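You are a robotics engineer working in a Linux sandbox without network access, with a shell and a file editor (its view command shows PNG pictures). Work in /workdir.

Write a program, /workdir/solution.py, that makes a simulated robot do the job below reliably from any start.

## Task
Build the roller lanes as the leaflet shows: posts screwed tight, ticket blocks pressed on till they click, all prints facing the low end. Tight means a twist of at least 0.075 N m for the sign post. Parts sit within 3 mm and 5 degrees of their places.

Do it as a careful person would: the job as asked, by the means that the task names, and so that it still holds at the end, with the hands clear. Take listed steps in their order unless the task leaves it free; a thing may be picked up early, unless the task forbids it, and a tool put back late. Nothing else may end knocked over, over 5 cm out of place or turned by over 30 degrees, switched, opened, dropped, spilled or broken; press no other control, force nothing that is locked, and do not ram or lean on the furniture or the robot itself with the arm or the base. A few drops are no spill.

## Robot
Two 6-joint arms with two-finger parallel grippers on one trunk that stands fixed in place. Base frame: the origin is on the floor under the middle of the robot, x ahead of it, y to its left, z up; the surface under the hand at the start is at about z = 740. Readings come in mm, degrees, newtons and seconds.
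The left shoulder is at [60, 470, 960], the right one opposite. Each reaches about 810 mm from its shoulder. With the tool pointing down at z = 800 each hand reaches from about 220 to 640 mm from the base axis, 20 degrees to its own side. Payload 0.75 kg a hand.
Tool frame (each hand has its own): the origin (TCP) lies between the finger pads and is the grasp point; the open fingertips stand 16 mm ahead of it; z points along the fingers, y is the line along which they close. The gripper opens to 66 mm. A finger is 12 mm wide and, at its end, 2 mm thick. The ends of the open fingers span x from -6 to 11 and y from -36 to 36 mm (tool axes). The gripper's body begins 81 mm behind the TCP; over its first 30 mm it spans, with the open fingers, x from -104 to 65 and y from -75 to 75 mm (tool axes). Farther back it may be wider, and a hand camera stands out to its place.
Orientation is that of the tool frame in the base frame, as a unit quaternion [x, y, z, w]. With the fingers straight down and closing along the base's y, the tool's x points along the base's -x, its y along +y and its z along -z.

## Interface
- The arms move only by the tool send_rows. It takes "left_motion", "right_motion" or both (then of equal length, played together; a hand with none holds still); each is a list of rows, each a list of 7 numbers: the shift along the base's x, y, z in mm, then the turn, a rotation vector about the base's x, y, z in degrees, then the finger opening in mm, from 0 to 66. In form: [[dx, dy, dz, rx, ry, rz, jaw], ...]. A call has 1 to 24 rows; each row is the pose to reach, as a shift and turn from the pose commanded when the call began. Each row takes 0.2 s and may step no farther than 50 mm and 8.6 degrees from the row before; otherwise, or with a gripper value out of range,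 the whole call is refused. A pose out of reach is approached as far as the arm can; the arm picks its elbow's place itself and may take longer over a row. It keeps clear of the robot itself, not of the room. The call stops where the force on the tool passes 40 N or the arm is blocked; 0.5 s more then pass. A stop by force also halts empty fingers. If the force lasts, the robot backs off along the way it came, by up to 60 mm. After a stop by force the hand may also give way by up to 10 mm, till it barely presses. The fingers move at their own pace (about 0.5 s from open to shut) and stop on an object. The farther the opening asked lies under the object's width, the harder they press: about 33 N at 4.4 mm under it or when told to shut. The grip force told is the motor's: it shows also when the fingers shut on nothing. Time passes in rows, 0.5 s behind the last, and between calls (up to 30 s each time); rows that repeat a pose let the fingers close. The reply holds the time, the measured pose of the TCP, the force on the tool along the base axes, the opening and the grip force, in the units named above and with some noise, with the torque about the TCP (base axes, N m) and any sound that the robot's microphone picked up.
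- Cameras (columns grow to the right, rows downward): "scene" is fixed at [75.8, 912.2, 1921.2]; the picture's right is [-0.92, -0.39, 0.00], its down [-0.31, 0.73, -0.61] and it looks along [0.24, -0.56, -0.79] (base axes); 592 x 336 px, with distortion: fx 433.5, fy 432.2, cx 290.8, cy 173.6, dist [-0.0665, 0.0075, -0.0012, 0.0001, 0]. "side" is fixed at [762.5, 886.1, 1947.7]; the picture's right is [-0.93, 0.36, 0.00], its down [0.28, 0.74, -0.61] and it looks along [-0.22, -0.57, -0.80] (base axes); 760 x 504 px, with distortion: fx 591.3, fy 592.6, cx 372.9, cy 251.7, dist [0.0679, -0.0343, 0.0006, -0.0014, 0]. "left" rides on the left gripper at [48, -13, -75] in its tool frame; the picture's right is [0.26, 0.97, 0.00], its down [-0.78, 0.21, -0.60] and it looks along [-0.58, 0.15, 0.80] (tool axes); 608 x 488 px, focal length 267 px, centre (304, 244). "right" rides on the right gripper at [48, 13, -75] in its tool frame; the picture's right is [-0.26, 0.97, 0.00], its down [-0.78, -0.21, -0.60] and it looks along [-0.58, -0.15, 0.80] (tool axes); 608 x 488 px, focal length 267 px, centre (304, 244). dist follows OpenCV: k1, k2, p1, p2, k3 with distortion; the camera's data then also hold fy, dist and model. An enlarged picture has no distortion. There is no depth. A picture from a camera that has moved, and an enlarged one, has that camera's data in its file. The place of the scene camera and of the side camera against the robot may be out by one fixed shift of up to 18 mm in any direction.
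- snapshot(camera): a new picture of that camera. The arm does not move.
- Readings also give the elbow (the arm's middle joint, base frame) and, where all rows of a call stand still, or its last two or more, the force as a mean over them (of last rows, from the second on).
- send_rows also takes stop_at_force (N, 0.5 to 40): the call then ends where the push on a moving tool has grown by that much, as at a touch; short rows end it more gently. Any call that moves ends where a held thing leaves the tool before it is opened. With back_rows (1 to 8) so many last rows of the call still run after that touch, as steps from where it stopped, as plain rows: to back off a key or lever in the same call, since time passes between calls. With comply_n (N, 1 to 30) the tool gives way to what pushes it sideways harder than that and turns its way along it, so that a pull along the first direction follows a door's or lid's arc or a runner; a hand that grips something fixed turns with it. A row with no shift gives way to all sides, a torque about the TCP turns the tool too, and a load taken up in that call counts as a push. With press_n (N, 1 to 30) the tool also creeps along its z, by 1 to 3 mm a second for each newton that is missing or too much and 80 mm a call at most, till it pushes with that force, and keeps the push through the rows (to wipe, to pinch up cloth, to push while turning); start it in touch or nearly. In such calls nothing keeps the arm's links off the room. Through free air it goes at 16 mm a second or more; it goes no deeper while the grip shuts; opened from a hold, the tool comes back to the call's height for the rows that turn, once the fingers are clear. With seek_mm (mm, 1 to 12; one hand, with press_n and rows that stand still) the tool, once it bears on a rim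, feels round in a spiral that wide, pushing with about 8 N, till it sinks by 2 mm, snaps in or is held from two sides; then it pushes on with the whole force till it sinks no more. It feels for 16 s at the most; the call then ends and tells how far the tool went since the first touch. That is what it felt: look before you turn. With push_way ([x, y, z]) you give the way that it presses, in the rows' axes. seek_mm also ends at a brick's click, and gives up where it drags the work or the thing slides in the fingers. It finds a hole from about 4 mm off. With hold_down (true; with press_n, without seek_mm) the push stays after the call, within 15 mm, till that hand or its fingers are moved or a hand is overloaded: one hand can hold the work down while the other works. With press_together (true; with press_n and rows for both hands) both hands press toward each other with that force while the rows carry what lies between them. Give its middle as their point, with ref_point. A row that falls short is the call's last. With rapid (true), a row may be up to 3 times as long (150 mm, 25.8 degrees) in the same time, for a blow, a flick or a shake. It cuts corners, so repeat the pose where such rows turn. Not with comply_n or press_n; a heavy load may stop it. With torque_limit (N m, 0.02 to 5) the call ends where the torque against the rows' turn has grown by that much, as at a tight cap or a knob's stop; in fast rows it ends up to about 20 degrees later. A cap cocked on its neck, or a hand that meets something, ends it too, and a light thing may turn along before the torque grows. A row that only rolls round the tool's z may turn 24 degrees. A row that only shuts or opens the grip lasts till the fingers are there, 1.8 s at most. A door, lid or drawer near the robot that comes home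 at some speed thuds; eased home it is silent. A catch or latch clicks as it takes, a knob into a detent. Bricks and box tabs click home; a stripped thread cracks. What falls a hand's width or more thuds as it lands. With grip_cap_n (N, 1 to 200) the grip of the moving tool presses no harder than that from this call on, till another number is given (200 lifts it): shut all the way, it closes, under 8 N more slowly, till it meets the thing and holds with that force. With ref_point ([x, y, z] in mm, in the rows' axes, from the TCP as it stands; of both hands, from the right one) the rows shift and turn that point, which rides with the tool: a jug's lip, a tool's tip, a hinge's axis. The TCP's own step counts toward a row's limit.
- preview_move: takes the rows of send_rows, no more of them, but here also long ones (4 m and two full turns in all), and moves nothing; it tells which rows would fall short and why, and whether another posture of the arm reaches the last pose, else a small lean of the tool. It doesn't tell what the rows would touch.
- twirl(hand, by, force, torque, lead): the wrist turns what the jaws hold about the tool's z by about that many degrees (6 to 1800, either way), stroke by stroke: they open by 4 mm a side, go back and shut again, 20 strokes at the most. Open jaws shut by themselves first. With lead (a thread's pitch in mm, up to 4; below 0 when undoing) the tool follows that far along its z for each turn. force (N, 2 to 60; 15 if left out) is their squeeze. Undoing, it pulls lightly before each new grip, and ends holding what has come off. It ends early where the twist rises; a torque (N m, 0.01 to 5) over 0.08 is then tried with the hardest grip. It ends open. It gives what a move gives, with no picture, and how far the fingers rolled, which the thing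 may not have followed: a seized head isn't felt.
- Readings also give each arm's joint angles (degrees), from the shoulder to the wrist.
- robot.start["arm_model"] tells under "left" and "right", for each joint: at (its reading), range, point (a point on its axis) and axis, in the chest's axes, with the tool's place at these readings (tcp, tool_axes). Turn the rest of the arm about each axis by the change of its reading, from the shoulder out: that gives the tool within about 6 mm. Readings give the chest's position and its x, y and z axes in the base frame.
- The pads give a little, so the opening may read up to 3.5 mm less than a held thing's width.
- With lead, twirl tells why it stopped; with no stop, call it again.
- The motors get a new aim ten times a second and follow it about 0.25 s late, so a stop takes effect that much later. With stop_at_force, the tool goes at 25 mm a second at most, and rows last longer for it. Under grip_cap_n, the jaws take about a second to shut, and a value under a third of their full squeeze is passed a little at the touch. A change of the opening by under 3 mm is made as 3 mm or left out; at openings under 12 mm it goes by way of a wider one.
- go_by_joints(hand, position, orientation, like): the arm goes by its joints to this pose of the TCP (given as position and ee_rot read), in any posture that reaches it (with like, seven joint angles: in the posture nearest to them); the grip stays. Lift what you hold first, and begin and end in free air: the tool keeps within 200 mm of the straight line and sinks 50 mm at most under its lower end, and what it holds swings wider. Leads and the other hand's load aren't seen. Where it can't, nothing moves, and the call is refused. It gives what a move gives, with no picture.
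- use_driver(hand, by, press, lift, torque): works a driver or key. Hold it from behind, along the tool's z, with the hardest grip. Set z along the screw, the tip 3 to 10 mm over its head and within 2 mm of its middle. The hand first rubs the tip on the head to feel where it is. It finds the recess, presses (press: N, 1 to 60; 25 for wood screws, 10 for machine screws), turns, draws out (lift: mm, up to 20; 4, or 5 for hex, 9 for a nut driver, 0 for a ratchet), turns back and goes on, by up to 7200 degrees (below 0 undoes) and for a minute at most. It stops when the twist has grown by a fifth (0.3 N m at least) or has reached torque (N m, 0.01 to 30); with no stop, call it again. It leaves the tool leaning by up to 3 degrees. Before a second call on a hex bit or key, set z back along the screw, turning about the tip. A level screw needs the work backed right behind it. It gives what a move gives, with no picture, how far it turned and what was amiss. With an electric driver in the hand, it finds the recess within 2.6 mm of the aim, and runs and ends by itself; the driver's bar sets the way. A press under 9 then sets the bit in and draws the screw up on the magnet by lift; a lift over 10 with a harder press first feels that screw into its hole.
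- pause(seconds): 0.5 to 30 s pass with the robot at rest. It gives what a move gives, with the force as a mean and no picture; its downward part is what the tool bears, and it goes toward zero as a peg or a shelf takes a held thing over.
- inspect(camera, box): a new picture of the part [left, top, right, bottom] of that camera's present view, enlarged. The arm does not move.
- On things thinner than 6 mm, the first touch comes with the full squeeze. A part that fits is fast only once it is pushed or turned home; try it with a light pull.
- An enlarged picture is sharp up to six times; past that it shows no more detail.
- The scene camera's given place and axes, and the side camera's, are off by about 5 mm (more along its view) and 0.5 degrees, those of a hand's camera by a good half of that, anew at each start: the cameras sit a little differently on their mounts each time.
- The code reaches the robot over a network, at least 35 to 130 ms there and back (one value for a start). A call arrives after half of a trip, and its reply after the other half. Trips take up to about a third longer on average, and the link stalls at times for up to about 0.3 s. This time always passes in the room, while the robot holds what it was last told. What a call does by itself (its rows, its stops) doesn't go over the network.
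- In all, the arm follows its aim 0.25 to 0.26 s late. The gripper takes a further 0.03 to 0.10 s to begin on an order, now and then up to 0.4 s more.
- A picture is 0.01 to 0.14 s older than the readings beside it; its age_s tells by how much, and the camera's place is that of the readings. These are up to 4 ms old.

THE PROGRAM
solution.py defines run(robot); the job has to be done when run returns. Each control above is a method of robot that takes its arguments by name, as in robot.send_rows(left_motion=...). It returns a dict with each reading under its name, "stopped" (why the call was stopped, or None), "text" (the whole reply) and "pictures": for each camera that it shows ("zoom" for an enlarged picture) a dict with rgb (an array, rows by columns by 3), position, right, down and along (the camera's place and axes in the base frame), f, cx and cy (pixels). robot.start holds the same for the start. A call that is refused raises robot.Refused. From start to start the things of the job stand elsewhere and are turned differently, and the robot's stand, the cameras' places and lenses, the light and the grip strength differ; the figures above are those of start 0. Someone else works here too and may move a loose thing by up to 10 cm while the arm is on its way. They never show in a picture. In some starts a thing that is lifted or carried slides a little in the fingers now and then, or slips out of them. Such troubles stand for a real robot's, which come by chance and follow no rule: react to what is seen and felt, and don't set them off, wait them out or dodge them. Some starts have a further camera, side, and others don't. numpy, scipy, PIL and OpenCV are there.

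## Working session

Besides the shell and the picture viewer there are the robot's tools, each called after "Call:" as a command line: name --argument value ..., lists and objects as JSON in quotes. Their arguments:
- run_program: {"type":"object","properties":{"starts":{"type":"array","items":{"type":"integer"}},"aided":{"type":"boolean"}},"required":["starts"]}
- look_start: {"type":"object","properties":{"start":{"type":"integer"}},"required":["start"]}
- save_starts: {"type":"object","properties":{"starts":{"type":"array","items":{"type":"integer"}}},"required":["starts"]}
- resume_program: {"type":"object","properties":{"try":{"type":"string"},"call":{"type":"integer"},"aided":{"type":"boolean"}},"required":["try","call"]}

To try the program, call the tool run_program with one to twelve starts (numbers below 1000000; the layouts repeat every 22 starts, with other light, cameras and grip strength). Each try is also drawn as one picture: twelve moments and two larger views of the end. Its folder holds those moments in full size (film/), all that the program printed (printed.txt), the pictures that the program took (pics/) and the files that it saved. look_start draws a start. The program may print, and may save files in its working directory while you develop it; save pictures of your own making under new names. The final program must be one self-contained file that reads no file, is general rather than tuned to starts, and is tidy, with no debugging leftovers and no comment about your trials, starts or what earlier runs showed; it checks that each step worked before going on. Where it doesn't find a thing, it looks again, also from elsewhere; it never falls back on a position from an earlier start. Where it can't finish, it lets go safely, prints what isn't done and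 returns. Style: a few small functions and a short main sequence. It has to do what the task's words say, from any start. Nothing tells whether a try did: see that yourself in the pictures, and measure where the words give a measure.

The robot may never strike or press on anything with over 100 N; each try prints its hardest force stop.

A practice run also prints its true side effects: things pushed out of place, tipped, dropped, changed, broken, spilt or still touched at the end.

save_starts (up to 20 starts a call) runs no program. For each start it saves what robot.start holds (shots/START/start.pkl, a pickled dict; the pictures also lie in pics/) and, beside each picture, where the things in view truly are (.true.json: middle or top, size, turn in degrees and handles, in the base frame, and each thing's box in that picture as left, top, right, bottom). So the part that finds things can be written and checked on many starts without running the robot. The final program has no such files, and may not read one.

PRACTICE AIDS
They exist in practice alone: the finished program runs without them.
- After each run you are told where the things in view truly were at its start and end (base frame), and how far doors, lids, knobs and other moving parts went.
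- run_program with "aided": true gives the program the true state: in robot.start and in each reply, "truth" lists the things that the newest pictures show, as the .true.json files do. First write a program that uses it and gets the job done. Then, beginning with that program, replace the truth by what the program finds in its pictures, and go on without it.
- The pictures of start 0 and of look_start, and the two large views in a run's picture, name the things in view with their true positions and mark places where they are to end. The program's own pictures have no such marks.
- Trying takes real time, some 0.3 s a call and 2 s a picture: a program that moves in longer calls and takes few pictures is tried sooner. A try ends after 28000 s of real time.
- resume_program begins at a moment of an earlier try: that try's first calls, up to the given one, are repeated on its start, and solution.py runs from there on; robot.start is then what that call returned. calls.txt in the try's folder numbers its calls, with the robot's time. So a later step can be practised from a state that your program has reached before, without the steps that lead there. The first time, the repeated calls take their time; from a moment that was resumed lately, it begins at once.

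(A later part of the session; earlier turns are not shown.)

```bash
cd /workdir && cat dev/common.py; ls dev tools; cat tools/ed.py tools/ss.py tools/lr.py
```

```text
import pickle, time, os, traceback
np.set_printoptions(precision=2, suppress=True, linewidth=200)
LOG=[]
out=open('out.txt','w')
CALLS=[0]; T0=time.time()
def say(*a): print(*a,file=out,flush=True)
def slim(r): return {a:b for a,b in r.items() if a not in('pictures','truth','arm_model')}
def state(A,tag=''):
    r=A.reply; say(tag,'F',A.force,'M',r[A.side+'_torque'],'w',A.width,r[A.side+'_grasp_force'],r['stopped'] or '',words(r))
def words(r):
    return ' | '.join(l for l in r['text'].split('\n') if not l.startswith(('left_','right_','chest','truth','clock','stopped: None','right joints allow','left joints allow')))[:400]
SHOWN=[0]
def show(views,things,hiders=()):
    ims=[]
    for view in views:
        im=(255*(view.rgb[:,:,::-1]/255.)**.75).astype(np.uint8)
        for shape,where in things:
            P,D=view.samples(shape,where,hiders,6)
            for u in view.pixels(carry(inverse(view.camera)@where,P)): cv2.circle(im,(int(u[0]*16),int(u[1]*16)),12,(0,0,255),-1,cv2.LINE_AA,4)
        ims.append(cv2.resize(im,(im.shape[1]*488//im.shape[0],488)))
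    SHOWN[0]+=1; cv2.imwrite('s%03d.jpg'%SHOWN[0],np.hstack(ims)); say('    [s%03d]'%SHOWN[0])
_snap=snap
def snap(A,box=None,tag=''):
    v=_snap(A,box)
    LOG.append(dict(kind='pic',side=A.side,read=A.read.copy(),width=A.width,tag=tag,n=SHOWN[0]+1,pic=dict(rgb=cv2.imencode('.jpg',v.rgb,[1,97])[1],f=v.focal,cx=v.centre[0]+.5,cy=v.centre[1]+.5,**dict(zip(('right','down','along','position'),(A.forward(A.read)@pose(A.mounts[-1][:3],A.mounts[-1][3:]))[:3].T))))); return v
START=os.getcwd().split('start')[-1]
class Spy:
    def __init__(s,robot): s.robot=robot; s.start=robot.start; s.Refused=robot.Refused; s.last=robot.start
    def __getattr__(s,name):
        def call(**k):
            CALLS[0]+=1; r=s.last=getattr(s.robot,name)(**k); w=words(r)
            if name=='send_rows' and w: say('    <%d>'%CALLS[0],w)
            return r
        return call
def checkpoint(B,tag=''):
    robot=B.robot
    if 'clock' not in robot.last: robot.pause(seconds=0.5)
    say('== call',CALLS[0],'clock',robot.last['clock'],'real %.0f'%(time.time()-T0),tag); keep=[(A.reply,) for A in B.arms]
    B.robot=None
    for A in B.arms: A.robot=None; A.reply=None
    things=B.things; index=lambda f:None if f is None else f.side if isinstance(f,Arm) else things.index(f)
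    d=dict(calls=CALLS[0],arms=[dict(A.__dict__) for A in B.arms],bench={k:v for k,v in B.__dict__.items() if k not in('arms','things')},things=[(t.kind.name,index(t.fixture),{k:v for k,v in t.__dict__.items() if k not in('kind','shape','fixture')}) for t in things])
    pickle.dump(d,open('/workdir/tmp/ck/%s_%.2f.pkl'%(START,robot.last['clock']),'wb')); pickle.dump(d,open('ck%04d.pkl'%CALLS[0],'wb'))
    B.robot=robot
    for A,(r,) in zip(B.arms,keep): A.robot=robot; A.reply=r
def restore(B,d):
    for A,own in zip(B.arms,d['arms']): A.__dict__.update({k:v for k,v in own.items() if k not in('robot','reply')})
    B.__dict__.update({k:v for k,v in d['bench'].items() if k!='robot'}); B.things=[Thing(KINDS[n],None) for n,_,_ in d['things']]
    for t,(_,f,own) in zip(B.things,d['things']): t.__dict__.update(own); t.fixture=None if f is None else B.arms[f=='right'] if isinstance(f,str) else B.things[f]
    CALLS[0]=d['calls']
def setup(robot):
    B=Bench(robot); name='/workdir/tmp/ck/%s_%.2f.pkl'%(START,robot.start['clock'])
    if robot.start['clock']>0: restore(B,pickle.load(open(name,'rb'))); return B
    look_over(B); return B
def main(robot):
    B=Bench(robot); fresh=robot.start['clock']>0
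    if fresh: restore(B,pickle.load(open('/workdir/tmp/ck/%s_%.2f.pkl'%(START,robot.start['clock']),'rb')))
    total=0
    while B.troubles<3 and total<8:
        try:
            if not fresh: look_over(B)
            fresh=False; build(B); say('DONE troubles',total); print('DONE',total); return
        except (Trouble,robot.Refused) as t:
            say('TROUBLE',t,[(f.name,f.lineno) for f in traceback.extract_tb(t.__traceback__)][1:]); B.troubles+=1; total+=1; fresh=False
            for A in B.arms: show([snap(A)],[])
    say('GAVE UP'); print('GAVE UP')
_take=Arm.take
def take(self,reply):
    _take(self,reply)
    if hasattr(self,'aim'): LOG.append(dict(kind='take',side=self.side,aim=self.aim.copy(),read=self.read.copy(),r=slim(reply),call=CALLS[0]))
Arm.take=take
def run(robot):
    try: main(Spy(robot))
    except Exception: say(traceback.format_exc()); print(traceback.format_exc()[-300:])
    finally: pickle.dump(LOG,open('log.pkl','wb'))
def peek(A,name):
    if 'truth' in A.robot.start:
        T=A.robot.snapshot(camera='scene')['truth']; say('      TRUE',[(t['centre'],t['yaw'],t['tilt']) for t in T if t['name']==name])
dev:
base0.py
base1.py
common.py
e1.py
e10.py
e11.py
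e12.py
e13.py
e14.py
e15.py
e2.py
e3.py
e4.py
e5.py
e6.py
e7.py
e8.py
e9.py

tools:
ed.py
kin0.py
lay.py
lr.py
mont.py
off.py
ss.py
sv.py
t1.py
t10.py
t11.py
t12.py
t13.py
t14.py
t15.py
t16.py
t17.py
t18.py
t19.py
t2.py
t20.py
t21.py
t22.py
t23.py
t24.py
t3.py
t30.py
t31.py
t32.py
t33.py
t34.py
t35.py
t36.py
t37.py
t38.py
t39.py
t4.py
t40.py
t41.py
t42.py
t43.py
t44.py
t5.py
t6.py
t6b.py
t7.py
t8.py
t9.py
util.py
vis0.py
def sub(p,a,b):
    p='/workdir/'+p; s=open(p).read(); assert s.count(a)>=1,(p,a); open(p,'w').write(s.replace(a,b,1))
def cut(p,a,b,new=''):
    p='/workdir/'+p; s=open(p).read(); i=s.index(a); j=s.index(b,i) if b else len(s); open(p,'w').write(s[:i]+new+s[j:])
import sys,glob,cv2,numpy as np
run=glob.glob('/workdir/runs/%03d_start%s'%(int(sys.argv[1].split(':')[0]),(sys.argv[1].split(':')+['*'])[1]))[0]; H=int(sys.argv[2]); W=1400
ims=[]
for n in sys.argv[3:]:
    for k in (range(int(n.split('-')[0]),int(n.split('-')[1])+1) if '-' in n else [int(n)]):
        im=cv2.imread(run+'/s%03d.jpg'%k)
        if im is None: continue
        im=cv2.resize(im,(im.shape[1]*H//im.shape[0],H),interpolation=cv2.INTER_AREA); cv2.putText(im,str(k),(4,18),0,.6,(0,255,255),2); ims.append(im[:,:W])
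rows=[[]]
for im in ims:
    if sum(i.shape[1] for i in rows[-1])+im.shape[1]>W: rows.append([])
    rows[-1].append(im)
rows=[np.hstack(r) for r in rows]; w=max(r.shape[1] for r in rows)
cv2.imwrite('/workdir/tmp/m.jpg',np.vstack([np.pad(r,((0,0),(0,w-r.shape[1]),(0,0))) for r in rows]))
from off import *
import off
def load(run,start='*'):
    d=glob.glob('/workdir/runs/%03d_start%s'%(run,start))[0]; s=int(d.split('start')[-1]); B=Bench(FakeRobot(s%22 if s%22<20 else 0)); L=pickle.load(open(d+'/log.pkl','rb'))
    return d,B,L
def restore(B,d):
    d=pickle.load(open(d,'rb'))
    for A,own in zip(B.arms,d['arms']): A.__dict__.update({k:v for k,v in own.items() if k not in('robot','reply')})
    B.__dict__.update({k:v for k,v in d['bench'].items() if k!='robot'}); B.things=[Thing(KINDS[n],None) for n,_,_ in d['things']]
    for t,(_,f,own) in zip(B.things,d['things']): t.__dict__.update(own); t.fixture=None if f is None else B.arms[f=='right'] if isinstance(f,str) else B.things[f]
def views(B,L,n):
    A=dict(zip(('left','right'),B.arms)); return [view_of(A,e) for e in L if e['kind']=='pic' and e['n']==n]
```

```bash
cd /workdir && grep -E "fixture|== call|at grip|entered|sunk|over |TROUBLE" runs/028_start13/out.txt | cut -c1-130 | awk 'NR<=150'
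```

```text
  fixture deck 0.76 84 [ 3.5   3.8   2.33 -0.12 -0.35  2.27] [0.96 0.84 0.85 0.25 0.19 0.48]
TROUBLE the fingers missed the post [('build', 1702), ('screw', 1536)]
== call 228 clock 423.4 real 268 stock
  fixture deck 0.92 108 [-1.03  0.09  0.97 -0.27 -0.12  0.08] [0.6  0.4  0.47 0.15 0.11 0.23]
== call 334 clock 656.3 real 423 post
  fixture holder 0.93 719 [ 0.07  0.08 -0.03  0.1  -0.39 -0.02] [0.06 0.11 0.14 0.05 0.04 0.03]
  at grip [-0.87 -0.73 -0.13]
  fixture deck 0.88 291 [ 1.61 -0.03  0.8   0.07  0.01 -0.34] [0.12 0.07 0.31 0.11 0.11 0.05]
  over [  0.16  -0.59 -15.31] [-0.05  0.04  0.19]
  entered 10.740578662353528 [ -2.68  -3.15 -10.74] [10.2  6.6 12.5]
  fixture deck 0.91 257 [ 0.11  0.51  0.8  -0.3  -0.1  -0.06] [0.15 0.07 0.3  0.12 0.11 0.05]
  over [  0.12  -0.25 -14.77] [-0.03 -0.06  0.1 ]
  entered 4.539059568541347 [ 1.23  0.61 -4.54] [ 2.9  1.3 10.3]
  sunk 4.5 [ 1.23  0.61 -4.54] F [ 2.9  1.3 10.3] M [0.04, -0.22, 0.01] w 13.7 32.4  
== call 372 clock 715.2 real 466 post
  fixture deck 0.91 165 [ 1.16 -0.17  1.69 -0.64 -0.4  -0.07] [0.23 0.14 0.3  0.13 0.08 0.11]
== call 432 clock 848.8 real 570 post
  fixture holder 0.88 469 [-0.32  0.57  0.31  0.33 -0.07 -0.02] [0.06 0.08 0.19 0.13 0.1  0.04]
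  at grip [ 0.74  0.95 -0.62]
  fixture deck 0.56 31 [ 0.99  0.67  1.36  0.05  0.17 -1.25] [0.32 0.32 0.72 0.41 0.53 0.27]
  over [  1.62   1.78 -11.86] [ 0.36 -0.26  0.09]
  entered 12.176384486516667 [ -0.    -1.21 -12.18] [ -5.5 -13.5   5.4]
  fixture deck 0.90 92 [-1.7  -0.25  0.38 -0.36 -0.19  1.54] [0.19 0.23 0.62 0.38 0.44 0.16]
  over [  0.42  -0.14 -13.54] [-0.07 -0.16  0.06]
  entered 6.789357980436762 [ 0.9   0.82 -6.79] [ 6.1 10.5  0.9]
  sunk 1.7 [ 0.6   0.11 -1.66] F [ 7.6 15.8 14.1] M [-0.11, 0.16, -0.06] w 15.3 33.0  
== call 476 clock 919.5 real 631 rail
  fixture holder 0.85 755 [-1.08 -0.19  0.51  0.4  -0.19  0.16] [0.05 0.06 0.12 0.05 0.06 0.02]
  at grip [1.33 0.65 0.29]
  fixture deck 0.85 206 [-0.71 -0.39  1.93  0.08  0.07 -0.31] [0.09 0.09 0.1  0.09 0.1  0.06]
  over [  0.37   0.47 -13.22] [ 0.16 -0.14  0.06]
  entered 2.2271143292118722 [ 0.22  0.81 -2.23] [-2.2 -5.6  3. ]
  sunk -0.8 [0.5  0.37 0.77] F [-1.  -4.9 11.7] M [0.41, -0.35, 0.07] w 15.3 32.5  
== call 503 clock 963.2 real 670 rail
  fixture holder 0.87 375 [ 0.46 -0.3  -0.26  0.17 -0.31 -0.05] [0.04 0.12 0.14 0.08 0.04 0.04]
  at grip [1.38 1.29 0.19]
  fixture deck 0.83 129 [ 1.02 -0.3   0.62  0.26 -0.08 -0.16] [0.2  0.21 0.31 0.27 0.19 0.2 ]
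  over [  0.1    0.49 -14.72] [-0.12  0.09 -0.04]
  entered 6.757214761324462 [-1.12 -0.29 -6.76] [2.5 2.3 0.5]
  sunk -0.4 [-1.14 -0.51  0.35] F [ 4.9  4.9 19.1] M [0.1, 0.4, -0.04] w 15.3 33.2  
== call 531 clock 1006.0 real 706 rail
  at grip [ 0.52 -0.01  0.73]
  fixture deck 0.86 483 [-0.23 -0.63  1.74 -0.52 -0.18  0.11] [0.05 0.07 0.14 0.08 0.05 0.04]
  over [  0.02  -0.34 -29.12] [ 0.09 -0.04 -0.03]
  entered 14.94020873326383 [  3.03  -2.02 -14.94] [-4.6  8.   5.3]
  sunk -0.1 [-0.01 -1.3   0.12] F [-1.6  3.1 13.7] M [-0.36, -0.06, -0.11] w 20.4 32.5  
== call 562 clock 1058.8 real 754 roller
  at grip [-2.61  0.87 -1.68]
hand over inf 2.1959774596363384 [ 350.     15.    985.     20.58 -116.69   65.95] [ -19.5    11.26   -6.5    -0.     90.   -155.8
  at grip [-1.22  0.62 -2.77]
  fixture deck 0.85 453 [ 0.34  0.77  2.25 -0.23  0.29  0.02] [0.06 0.11 0.25 0.07 0.06 0.04]
  over [ -0.3   -0.36 -26.52] [-0.08  0.01 -0.05]
  entered 15.055578625761314 [  2.34  -1.42 -15.06] [-2.3 -1.5  2.3]
  sunk 4.8 [ 1.6  -3.03 -4.77] F [-3.  -3.7 16.4] M [0.21, -0.27, 0.03] w 19.5 33.0  
  fixture deck 0.86 502 [ 0.06  0.85  1.11 -0.07  0.13  0.15] [0.06 0.13 0.23 0.1  0.05 0.04]
  over [ -0.13  -0.03 -27.96] [-0.11  0.18 -0.02]
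  entered 18.027374767609444 [  2.89   1.7  -18.03] [1.8 1.6 2.9]
  sunk 0.9 [ 1.1   0.16 -0.92] F [ 3.9  5.6 12.1] M [0.17, -0.08, -0.05] w 19.5 33.0  
== call 618 clock 1160.0 real 863 roller
  at grip [0.81 0.77 0.68]
  fixture deck 0.70 612 [ 0.01 -1.26  0.5  -0.48 -0.07  0.04] [0.03 0.03 0.1  0.05 0.05 0.02]
  over [  0.25  -0.08 -27.05] [-0.16 -0.1  -0.02]
  entered 12.63601944900904 [  0.37  -1.4  -12.64] [-2.9  4.2  1.7]
  sunk 0.9 [ 0.1   0.3  -0.93] F [-1.5  2.6 12.7] M [-0.42, -0.14, -0.05] w 20.4 32.7  
== call 650 clock 1216.4 real 912 roller
  at grip [-0.28  0.59  0.35]
hand over inf 1.499643640650453 [ 270.     15.    985.     23.46 -133.07   53.88] [-19.5  -12.56  -3.36   0.   109.58 142.8 ]
  at grip [-0.4   0.23  1.12]
  fixture deck 0.75 987 [ 0.4  -0.48  2.   -0.15  0.43 -0.06] [0.03 0.04 0.09 0.05 0.03 0.02]
  over [ -0.23  -0.35 -27.74] [-0.15  0.2  -0.02]
  entered 14.839950159459477 [  3.1    0.22 -14.84] [-0.4 -1.6  4.1]
  sunk 0.7 [ 0.66  1.46 -0.72] F [-3.4 -4.  17. ] M [0.23, -0.14, -0.03] w 20.4 32.6  
== call 692 clock 1294.0 real 989 roller
  at grip [ 0.68 -1.02  1.69]
  fixture deck 0.67 488 [ 0.52  0.56  2.6  -0.04 -0.63 -0.19] [0.05 0.03 0.1  0.05 0.08 0.03]
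  over [ -0.28  -0.2  -27.78] [ 0.07 -0.19  0.13]
  entered 13.742148627770007 [  1.46  -2.54 -13.74] [ 0.7 -1.7  2.3]
  sunk -0.7 [-0.02 -0.16  0.72] F [  6.6 -10.3  13.9] M [0.18, 0.1, 0.15] w 20.4 32.7  
== call 718 clock 1339.5 real 1033 roller
  at grip [-0.89 -0.24 -0.21]
  fixture deck 0.69 775 [-0.27  0.49  1.06 -0.69 -0.11 -0.18] [0.03 0.04 0.06 0.05 0.04 0.02]
  over [  0.27   0.06 -27.49] [-0.07 -0.09 -0.2 ]
  entered 8.818663154130377 [-0.35 -4.51 -8.82] [  8.2 -11.4   3.2]
  sunk 0.4 [-0.27  0.92 -0.35] F [  6.6 -10.8  17.3] M [0.14, 0.03, -0.02] w 20.2 32.7  
== call 745 clock 1385.0 real 1084 roller
  at grip [-2.52  0.69 -1.71]
  fixture deck 0.76 732 [-0.26 -0.23  1.64  0.18 -0.39  0.07] [0.04 0.03 0.07 0.04 0.06 0.02]
  over [ -0.2    0.61 -27.68] [-0.06  0.11  0.03]
  entered 21.13561839564977 [  1.09   2.02 -21.14] [-5.5 10.2  5.9]
  fixture deck 0.69 663 [-0.04  0.15  1.76  0.3  -0.31 -0.01] [0.03 0.02 0.07 0.04 0.04 0.02]
  over [  0.09  -0.04 -26.98] [ 0.03 -0.1   0.22]
  entered 20.338507450257225 [  0.34  -0.47 -20.34] [0.3 0.8 8. ]
  sunk 11.3 [ -3.86   0.22 -11.3 ] F [ 4.1 -5.  14.5] M [-0.1, -0.23, 0.08] w 20.4 33.0  
  fixture deck 0.61 510 [ 1.    0.19  1.91  0.18 -0.51  0.08] [0.04 0.02 0.08 0.05 0.06 0.03]
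  over [ -0.05  -0.46 -27.77] [ 0.07  0.34 -0.23]
  entered 12.604783444976874 [  1.33  -1.36 -12.6 ] [-2.7  2.2  2.1]
  sunk 8.9 [ 0.58  2.68 -8.88] F [ 2.4 -3.6 15.6] M [-0.17, -0.04, 0.04] w 20.4 32.7  
  fixture deck 0.68 475 [-0.2  -0.19  1.49  0.14 -0.15 -0.14] [0.05 0.03 0.09 0.04 0.07 0.04]
  over [  0.34   0.21 -28.15] [ 0.11 -0.14  0.01]
  entered 19.29823954079768 [  3.14  -0.57 -19.3 ] [ 2.6 -2.5  2. ]
  sunk 3.6 [ 1.92  0.15 -3.62] F [ 4.9 -6.5  9.9] M [0.04, 0.03, -0.02] w 20.4 33.3  
  fixture deck 0.72 755 [ 0.23  0.81  1.54 -0.27 -0.37  0.12] [0.03 0.02 0.05 0.03 0.05 0.02]
  over [ -0.51  -0.31 -28.29] [-0.19  0.46 -0.04]
  entered 17.311585569665 [  1.02  -1.41 -17.31] [-2.2  1.   1.9]
  sunk -1.7 [ 2.   -1.38  1.69] F [-0.9  1.4  6.2] M [0.0, -0.31, 0.03] w 20.4 33.3  
== call 821 clock 1499.7 real 1255 roller
  at grip [-1.05  1.6  -0.12]
  fixture deck 0.67 880 [-1.08 -0.65  1.13  0.09 -0.13 -0.08] [0.03 0.03 0.07 0.04 0.04 0.02]
  over [  0.62  -0.33 -28.9 ] [-0.01  0.01  0.  ]
  entered 16.90658476554279 [  2.04  -2.6  -16.91] [-3.6  5.9  1.7]
  sunk 1.2 [ 0.1  -0.48 -1.21] F [  6.8 -15.2  11.4] M [0.26, 0.06, 0.03] w 20.4 33.2  
== call 854 clock 1560.0 real 1326 roller
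  at grip [ 0.17  0.07 -0.9 ]
hand over inf 1.2497737419799946 [270.    15.   985.   126.97  46.21 -53.88] [  15.5    0.    32.  -180.     0.     0. ]
  at grip [0.15 0.94 0.34]
  fixture deck 0.73 579 [-0.15 -1.29  0.82 -0.29  0.06  0.17] [0.08 0.03 0.1  0.03 0.06 0.04]
  over [  0.23   0.28 -14.17] [-0.05  0.   -0.04]
  entered 6.212236071001485 [ 0.36 -0.35 -6.21] [1.5 1.9 3.5]
  sunk -0.2 [-0.76 -0.04  0.21] F [ 1.6  3.3 12. ] M [0.26, 0.2, -0.04] w 16.8 33.2  
== call 899 clock 1646.4 real 1406 yellow block
  fixture deck 0.65 313 [ 0.61  0.71  0.95 -0.05 -0.74  0.11] [0.1  0.08 0.23 0.11 0.09 0.04]
== call 914 clock 1675.4 real 1439 yellow block
  at grip [ 2.08 -1.98  2.17]
hand over inf 1.250275965952687 [ 270.     15.    985.     -0.   -139.76   63.01] [  21.85    0.     31.44   -0.   -170.     -0.  
  at grip [-1.25 -0.9   0.58]
hand over inf 3.1006700164941994 [270.   -15.   985.   -96.06 -80.6  -11.33] [-29.     2.5   16.   -69.28  69.28 -69.28]
  at grip [ 1.46 -1.08  2.06]
hand over inf 0.782960642823528 [ 270.     15.    985.     23.46 -133.07   53.88] [  -1.42    0.     27.34 -179.32    0.     15.69
  at grip [-0.01  0.34  0.18]
TROUBLE the orange block can't be set down in this grip [('build', 1704), ('install', 1454)]
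== call 1001 clock 1833.0 real 1592 stock
  fixture deck 0.75 473 [-0.12  1.05  2.69  0.32  0.05 -0.15] [0.07 0.04 0.1  0.04 0.04 0.03]
  over [ -0.29   0.08 -16.11] [-0.12 -0.09  0.05]
  entered 4.293613215972869 [ 0.8   1.49 -4.29] [ 0.5 -0.3  3.3]
  sunk 0.9 [ 0.55  1.13 -0.93] F [-1.1 -2.3 14.4] M [0.13, -0.16, -0.03] w 17.4 33.3  
== call 1017 clock 1857.9 real 1634 orange block
  fixture deck 0.68 353 [0.25 0.33 0.75 0.43 0.02 0.1 ] [0.1  0.08 0.22 0.09 0.09 0.04]
== call 1029 clock 1877.6 real 1662 orange block
  fixture holder 0.95 377 [ 0.06 -0.36 -0.96  0.23 -0.33  0.18] [0.05 0.14 0.16 0.06 0.06 0.04]
  at grip [0.37 1.72 1.01]
  fixture deck 0.60 745 [-1.41 -0.22  0.75  0.63 -0.27 -0.1 ] [0.05 0.05 0.11 0.07 0.08 0.04]
  over [  0.59  -0.15 -51.49] [-0.09 -0.05 -0.2 ]
  entered 35.79207978423892 [  1.99   4.1  -35.79] [-0.6 -1.7  1.4]
  sunk 3.4 [ 0.18  0.49 -3.36] F [ 2.7  6.6 18.2] M [-0.21, 0.23, 0.0] w 7.8 32.9  
  fixture deck 0.62 688 [0.94 0.51 1.02 0.89 0.67 0.13] [0.06 0.04 0.1  0.07 0.08 0.03]
  over [ -0.44   0.02 -53.56] [ 0.05  0.08 -0.21]
  entered 46.40601032967993 [  1.29  -0.05 -46.41] [2.4 4.4 2.7]
  sunk 6.8 [ 0.27 -2.24 -6.77] F [-1.  -2.3 12.8] M [0.24, -0.07, -0.02] w 7.8 32.8  
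  fixture deck 0.65 746 [0.13 0.03 1.17 0.69 0.42 0.12] [0.05 0.04 0.1  0.06 0.07 0.03]
  over [ -0.02   0.38 -53.62] [ 0.17 -0.24 -0.06]
```

```bash
cd /workdir && ls -ld --time-style=full-iso runs/* | awk '{print $6,substr($7,1,8),$9}' | tail -32; grep -E "held|  part" runs/028_start13/out.txt | cut -c1-120; nproc
```

```text
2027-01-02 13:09:44 runs/015_start1
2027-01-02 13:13:50 runs/016_start1
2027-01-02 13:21:02 runs/017_start1
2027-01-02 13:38:19 runs/018_start1
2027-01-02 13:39:41 runs/019_start1
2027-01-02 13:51:55 runs/020_start0
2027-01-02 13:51:56 runs/020_start1
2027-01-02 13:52:24 runs/020_start2
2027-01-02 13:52:22 runs/020_start3
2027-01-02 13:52:08 runs/020_start4
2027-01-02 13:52:06 runs/020_start5
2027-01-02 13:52:09 runs/020_start6
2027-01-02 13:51:56 runs/020_start7
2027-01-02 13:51:53 runs/020_start8
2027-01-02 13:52:07 runs/020_start9
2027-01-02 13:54:37 runs/021_start10
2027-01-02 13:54:27 runs/021_start11
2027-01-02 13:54:40 runs/021_start12
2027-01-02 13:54:13 runs/021_start13
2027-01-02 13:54:25 runs/021_start14
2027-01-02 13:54:10 runs/021_start15
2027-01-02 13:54:25 runs/021_start16
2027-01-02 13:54:10 runs/021_start17
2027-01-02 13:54:26 runs/021_start18
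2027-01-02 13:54:09 runs/021_start19
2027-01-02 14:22:32 runs/022_start0
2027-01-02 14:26:31 runs/023_start4
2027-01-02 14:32:26 runs/024_start4
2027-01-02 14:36:24 runs/025_start4
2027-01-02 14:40:30 runs/026_start4
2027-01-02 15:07:38 runs/027_start13
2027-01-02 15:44:15 runs/028_start13
  held post 0.85 155 [-0.27 -0.42  0.55  0.04  0.6  -0.19] [0.19 0.08 0.26 0.15 0.18 0.76]
  held post 0.93 180 [-0.91 -0.05  0.08 -0.24  4.06 -0.1 ] [0.19 0.07 0.21 0.15 0.13 0.76]
  held rail 0.73 351 [ 1.23  1.59 -0.87  1.53 -0.97 -0.11] [0.09 0.04 0.08 0.07 0.19 0.08]
  held rail 0.78 376 [ 0.04 -0.21 -0.16 -1.09 -0.19 -0.14] [0.08 0.04 0.08 0.07 0.2  0.08]
  held rail 0.68 316 [-0.24 -0.34  0.   -0.25 -0.53 -0.27] [0.03 0.03 0.06 0.07 0.1  0.05]
  held rail 0.80 353 [-0.38 -1.05 -0.29 -1.33 -1.27 -0.35] [0.04 0.03 0.08 0.06 0.11 0.04]
  part roller 0.94 92 [ 0.78  0.77  2.66  0.06 -0.53 -0.32] [0.1  0.09 0.46 1.49 0.89 0.19]
  held roller 0.83 230 [ 0.32 -0.05  0.42 -0.03  0.   -0.05] [0.03 0.11 0.09 0.76 0.18 0.14]
  part roller 0.92 84 [-0.89 -0.6   1.04  0.04 -0.04  0.28] [0.47 0.12 0.71 1.49 0.52 0.2 ]
  part roller 0.72 65 [ 1.02  2.55 -2.79  1.63  3.53 -5.23] [0.87 0.7  0.15 1.92 0.55 2.31]
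  held roller 0.57 146 [ 0.38 -0.26 -0.52  0.07  0.34  0.59] [0.09 0.19 0.28 0.75 0.2  0.08]
  held roller 0.92 230 [-0.75 -1.    5.17  0.38 -0.46 -1.02] [0.07 0.18 0.21 0.73 0.15 0.07]
  part roller 0.86 83 [-1.2  -0.46  2.03  0.2  -0.3   0.28] [0.11 0.08 0.5  1.48 0.98 0.19]
  held roller 0.82 230 [-0.23 -0.95  1.11  0.14  0.18 -0.33] [0.03 0.11 0.09 0.75 0.19 0.14]
  part roller 0.95 95 [ 0.69 -1.52  0.22 -0.31 -3.78 -1.34] [0.29 0.1  0.69 1.47 0.7  0.2 ]
  part roller 0.90 78 [-2.69  0.32  1.39  0.47 -1.43  1.22] [0.23 0.61 0.3  2.9  0.32 0.67]
  held roller 0.89 223 [-0.71  0.24  0.57 -0.07 -0.28 -0.34] [0.08 0.17 0.21 0.74 0.14 0.07]
  part roller 0.81 88 [ 1.03  0.59  3.2  -0.18  0.21  0.34] [0.14 0.09 0.47 1.48 0.63 0.18]
  held roller 0.89 279 [ 0.16 -1.29  1.42  0.07 -0.06 -0.18] [0.02 0.1  0.09 0.74 0.1  0.05]
  part roller 0.82 80 [-0.38 -0.09 -1.43  0.09 -0.08  0.72] [0.17 0.09 0.46 1.49 1.19 0.21]
  held roller 0.78 221 [-0.84 -0.36  2.93 -0.19  0.85  0.76] [0.07 0.11 0.08 0.72 0.27 0.26]
  part roller 0.91 83 [ 0.64  2.38 -0.69  0.18 -0.95 -0.03] [0.12 0.09 0.59 1.47 1.02 0.2 ]
  held roller 0.31 93 [ 0.6  -0.33 -5.98  0.05  1.43  0.34] [0.05 0.19 0.29 0.75 0.5  0.2 ]
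  held roller 0.29 92 [-1.24 -0.02 -3.8  -0.1   1.79  0.22] [0.04 0.13 0.23 0.77 0.25 0.17]
  held roller 0.19 59 [ 3.44 -0.22  5.18  0.01  4.67  0.44] [0.23 0.3  1.11 0.79 0.86 0.28]
  held roller 0.30 69 [ -4.06  -0.85  -1.45   0.2  -14.51   0.38] [0.15 0.15 0.4  0.78 1.   0.2 ]
  held roller 0.57 137 [ 0.78 -1.39  4.66  0.12 -6.42  0.74] [0.1  0.13 0.19 0.75 0.49 0.26]
  part roller 0.87 80 [ 0.3   0.1  -1.11  0.07 -0.37  0.91] [0.12 0.3  0.54 1.49 0.96 0.56]
  held roller 0.78 74 [ 0.53 -0.35  0.36  0.13 -0.04 -0.05] [0.12 0.19 0.29 0.76 0.59 0.21]
  held roller 0.79 216 [-0.   -0.09 -0.16 -0.03  0.09  0.03] [0.04 0.17 0.1  0.75 0.21 0.14]
  part yellow block 0.90 206 [-0.27  5.87 -6.73  1.78  0.02 -0.03] [0.09 0.27 0.31 0.15 0.37 0.3 ]
  part yellow block 1.00 117 [ 0.39 -3.75  2.64 -3.26 -0.   -0.29] [0.12 0.08 0.42 0.55 1.24 0.21]
  held yellow block 1.00 109 [ 1.51 -0.51  1.43 -0.17 -0.04  1.21] [0.22 0.11 0.26 0.65 0.75 0.18]
  part yellow block 0.86 87 [-1.9   1.96  0.13  0.95  0.08  0.12] [0.44 0.64 0.14 0.43 0.32 0.39]
  held yellow block 0.85 140 [-1.52  0.97  0.55 -0.32  2.49 -0.21] [0.15 0.12 0.3  0.29 0.21 0.18]
  part orange block 0.88 213 [-2.09 -3.24 -2.59 -0.53  0.26 -0.12] [0.08 0.3  0.29 0.14 0.34 0.31]
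  part orange block 0.94 235 [-2.54  2.08 -1.83  0.28  1.66  0.37] [0.13 0.2  0.18 0.14 0.16 0.16]
  part orange block 0.94 92 [ 0.9  -2.78  1.14  0.13 -0.84 -0.87] [0.2  0.16 0.48 1.   0.48 0.26]
  part orange block 0.94 74 [-2.35  1.4  -1.65 -0.13 -0.53 -0.33] [0.4  0.28 0.4  0.65 1.9  1.12]
  part orange block 0.89 54 [-0.02  3.79 -1.28  0.5   1.59  2.85] [0.78 0.22 0.69 0.71 0.54 0.59]
  part orange block 0.89 57 [ 1.69 -4.53 -0.01  1.13 -3.74 -1.95] [0.71 0.9  0.41 0.6  0.36 0.59]
  held orange block 0.80 238 [-0.03  0.25 -1.54 -0.18  0.82  0.28] [0.04 0.05 0.14 0.1  0.08 0.07]
  held stop 0.85 205 [ 0.18  1.1  -1.37  1.1   0.01  0.11] [0.04 0.08 0.4  0.06 0.17 0.09]
  held stop 0.83 194 [ 0.13  0.09 -1.28 -0.47 -0.67 -0.07] [0.04 0.08 0.42 0.06 0.17 0.09]
  held stop 0.83 229 [  1.41  -0.09   2.87  -0.31 -10.38   0.05] [0.12 0.07 0.45 0.06 0.21 0.08]
  held stop 0.87 239 [ 0.   -0.03  0.05 -0.07  0.21  0.01] [0.1  0.06 0.41 0.05 0.23 0.08]
  held stop 0.88 270 [  1.17  -0.17  -0.88  -0.24 -12.04   0.27] [0.17 0.07 0.44 0.06 0.4  0.09]
  held stop 0.43 146 [10.33  0.17 -8.45  0.51 -4.39  0.82] [1.38 0.12 0.6  0.19 1.27 0.29]
  held stop 0.43 145 [ 2.    0.9  -3.47  0.57 -2.86 -0.06] [0.37 0.13 0.46 0.1  0.89 0.23]
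  held stop 0.55 204 [-6.01 -0.02  6.57  1.   -1.97 -0.04] [0.59 0.2  1.13 0.2  1.73 0.27]
  part stop 0.35 45 [-8.01  9.86  0.06  2.21  1.38 -5.09] [1.05 1.14 1.06 0.93 0.7  0.64]
2
```

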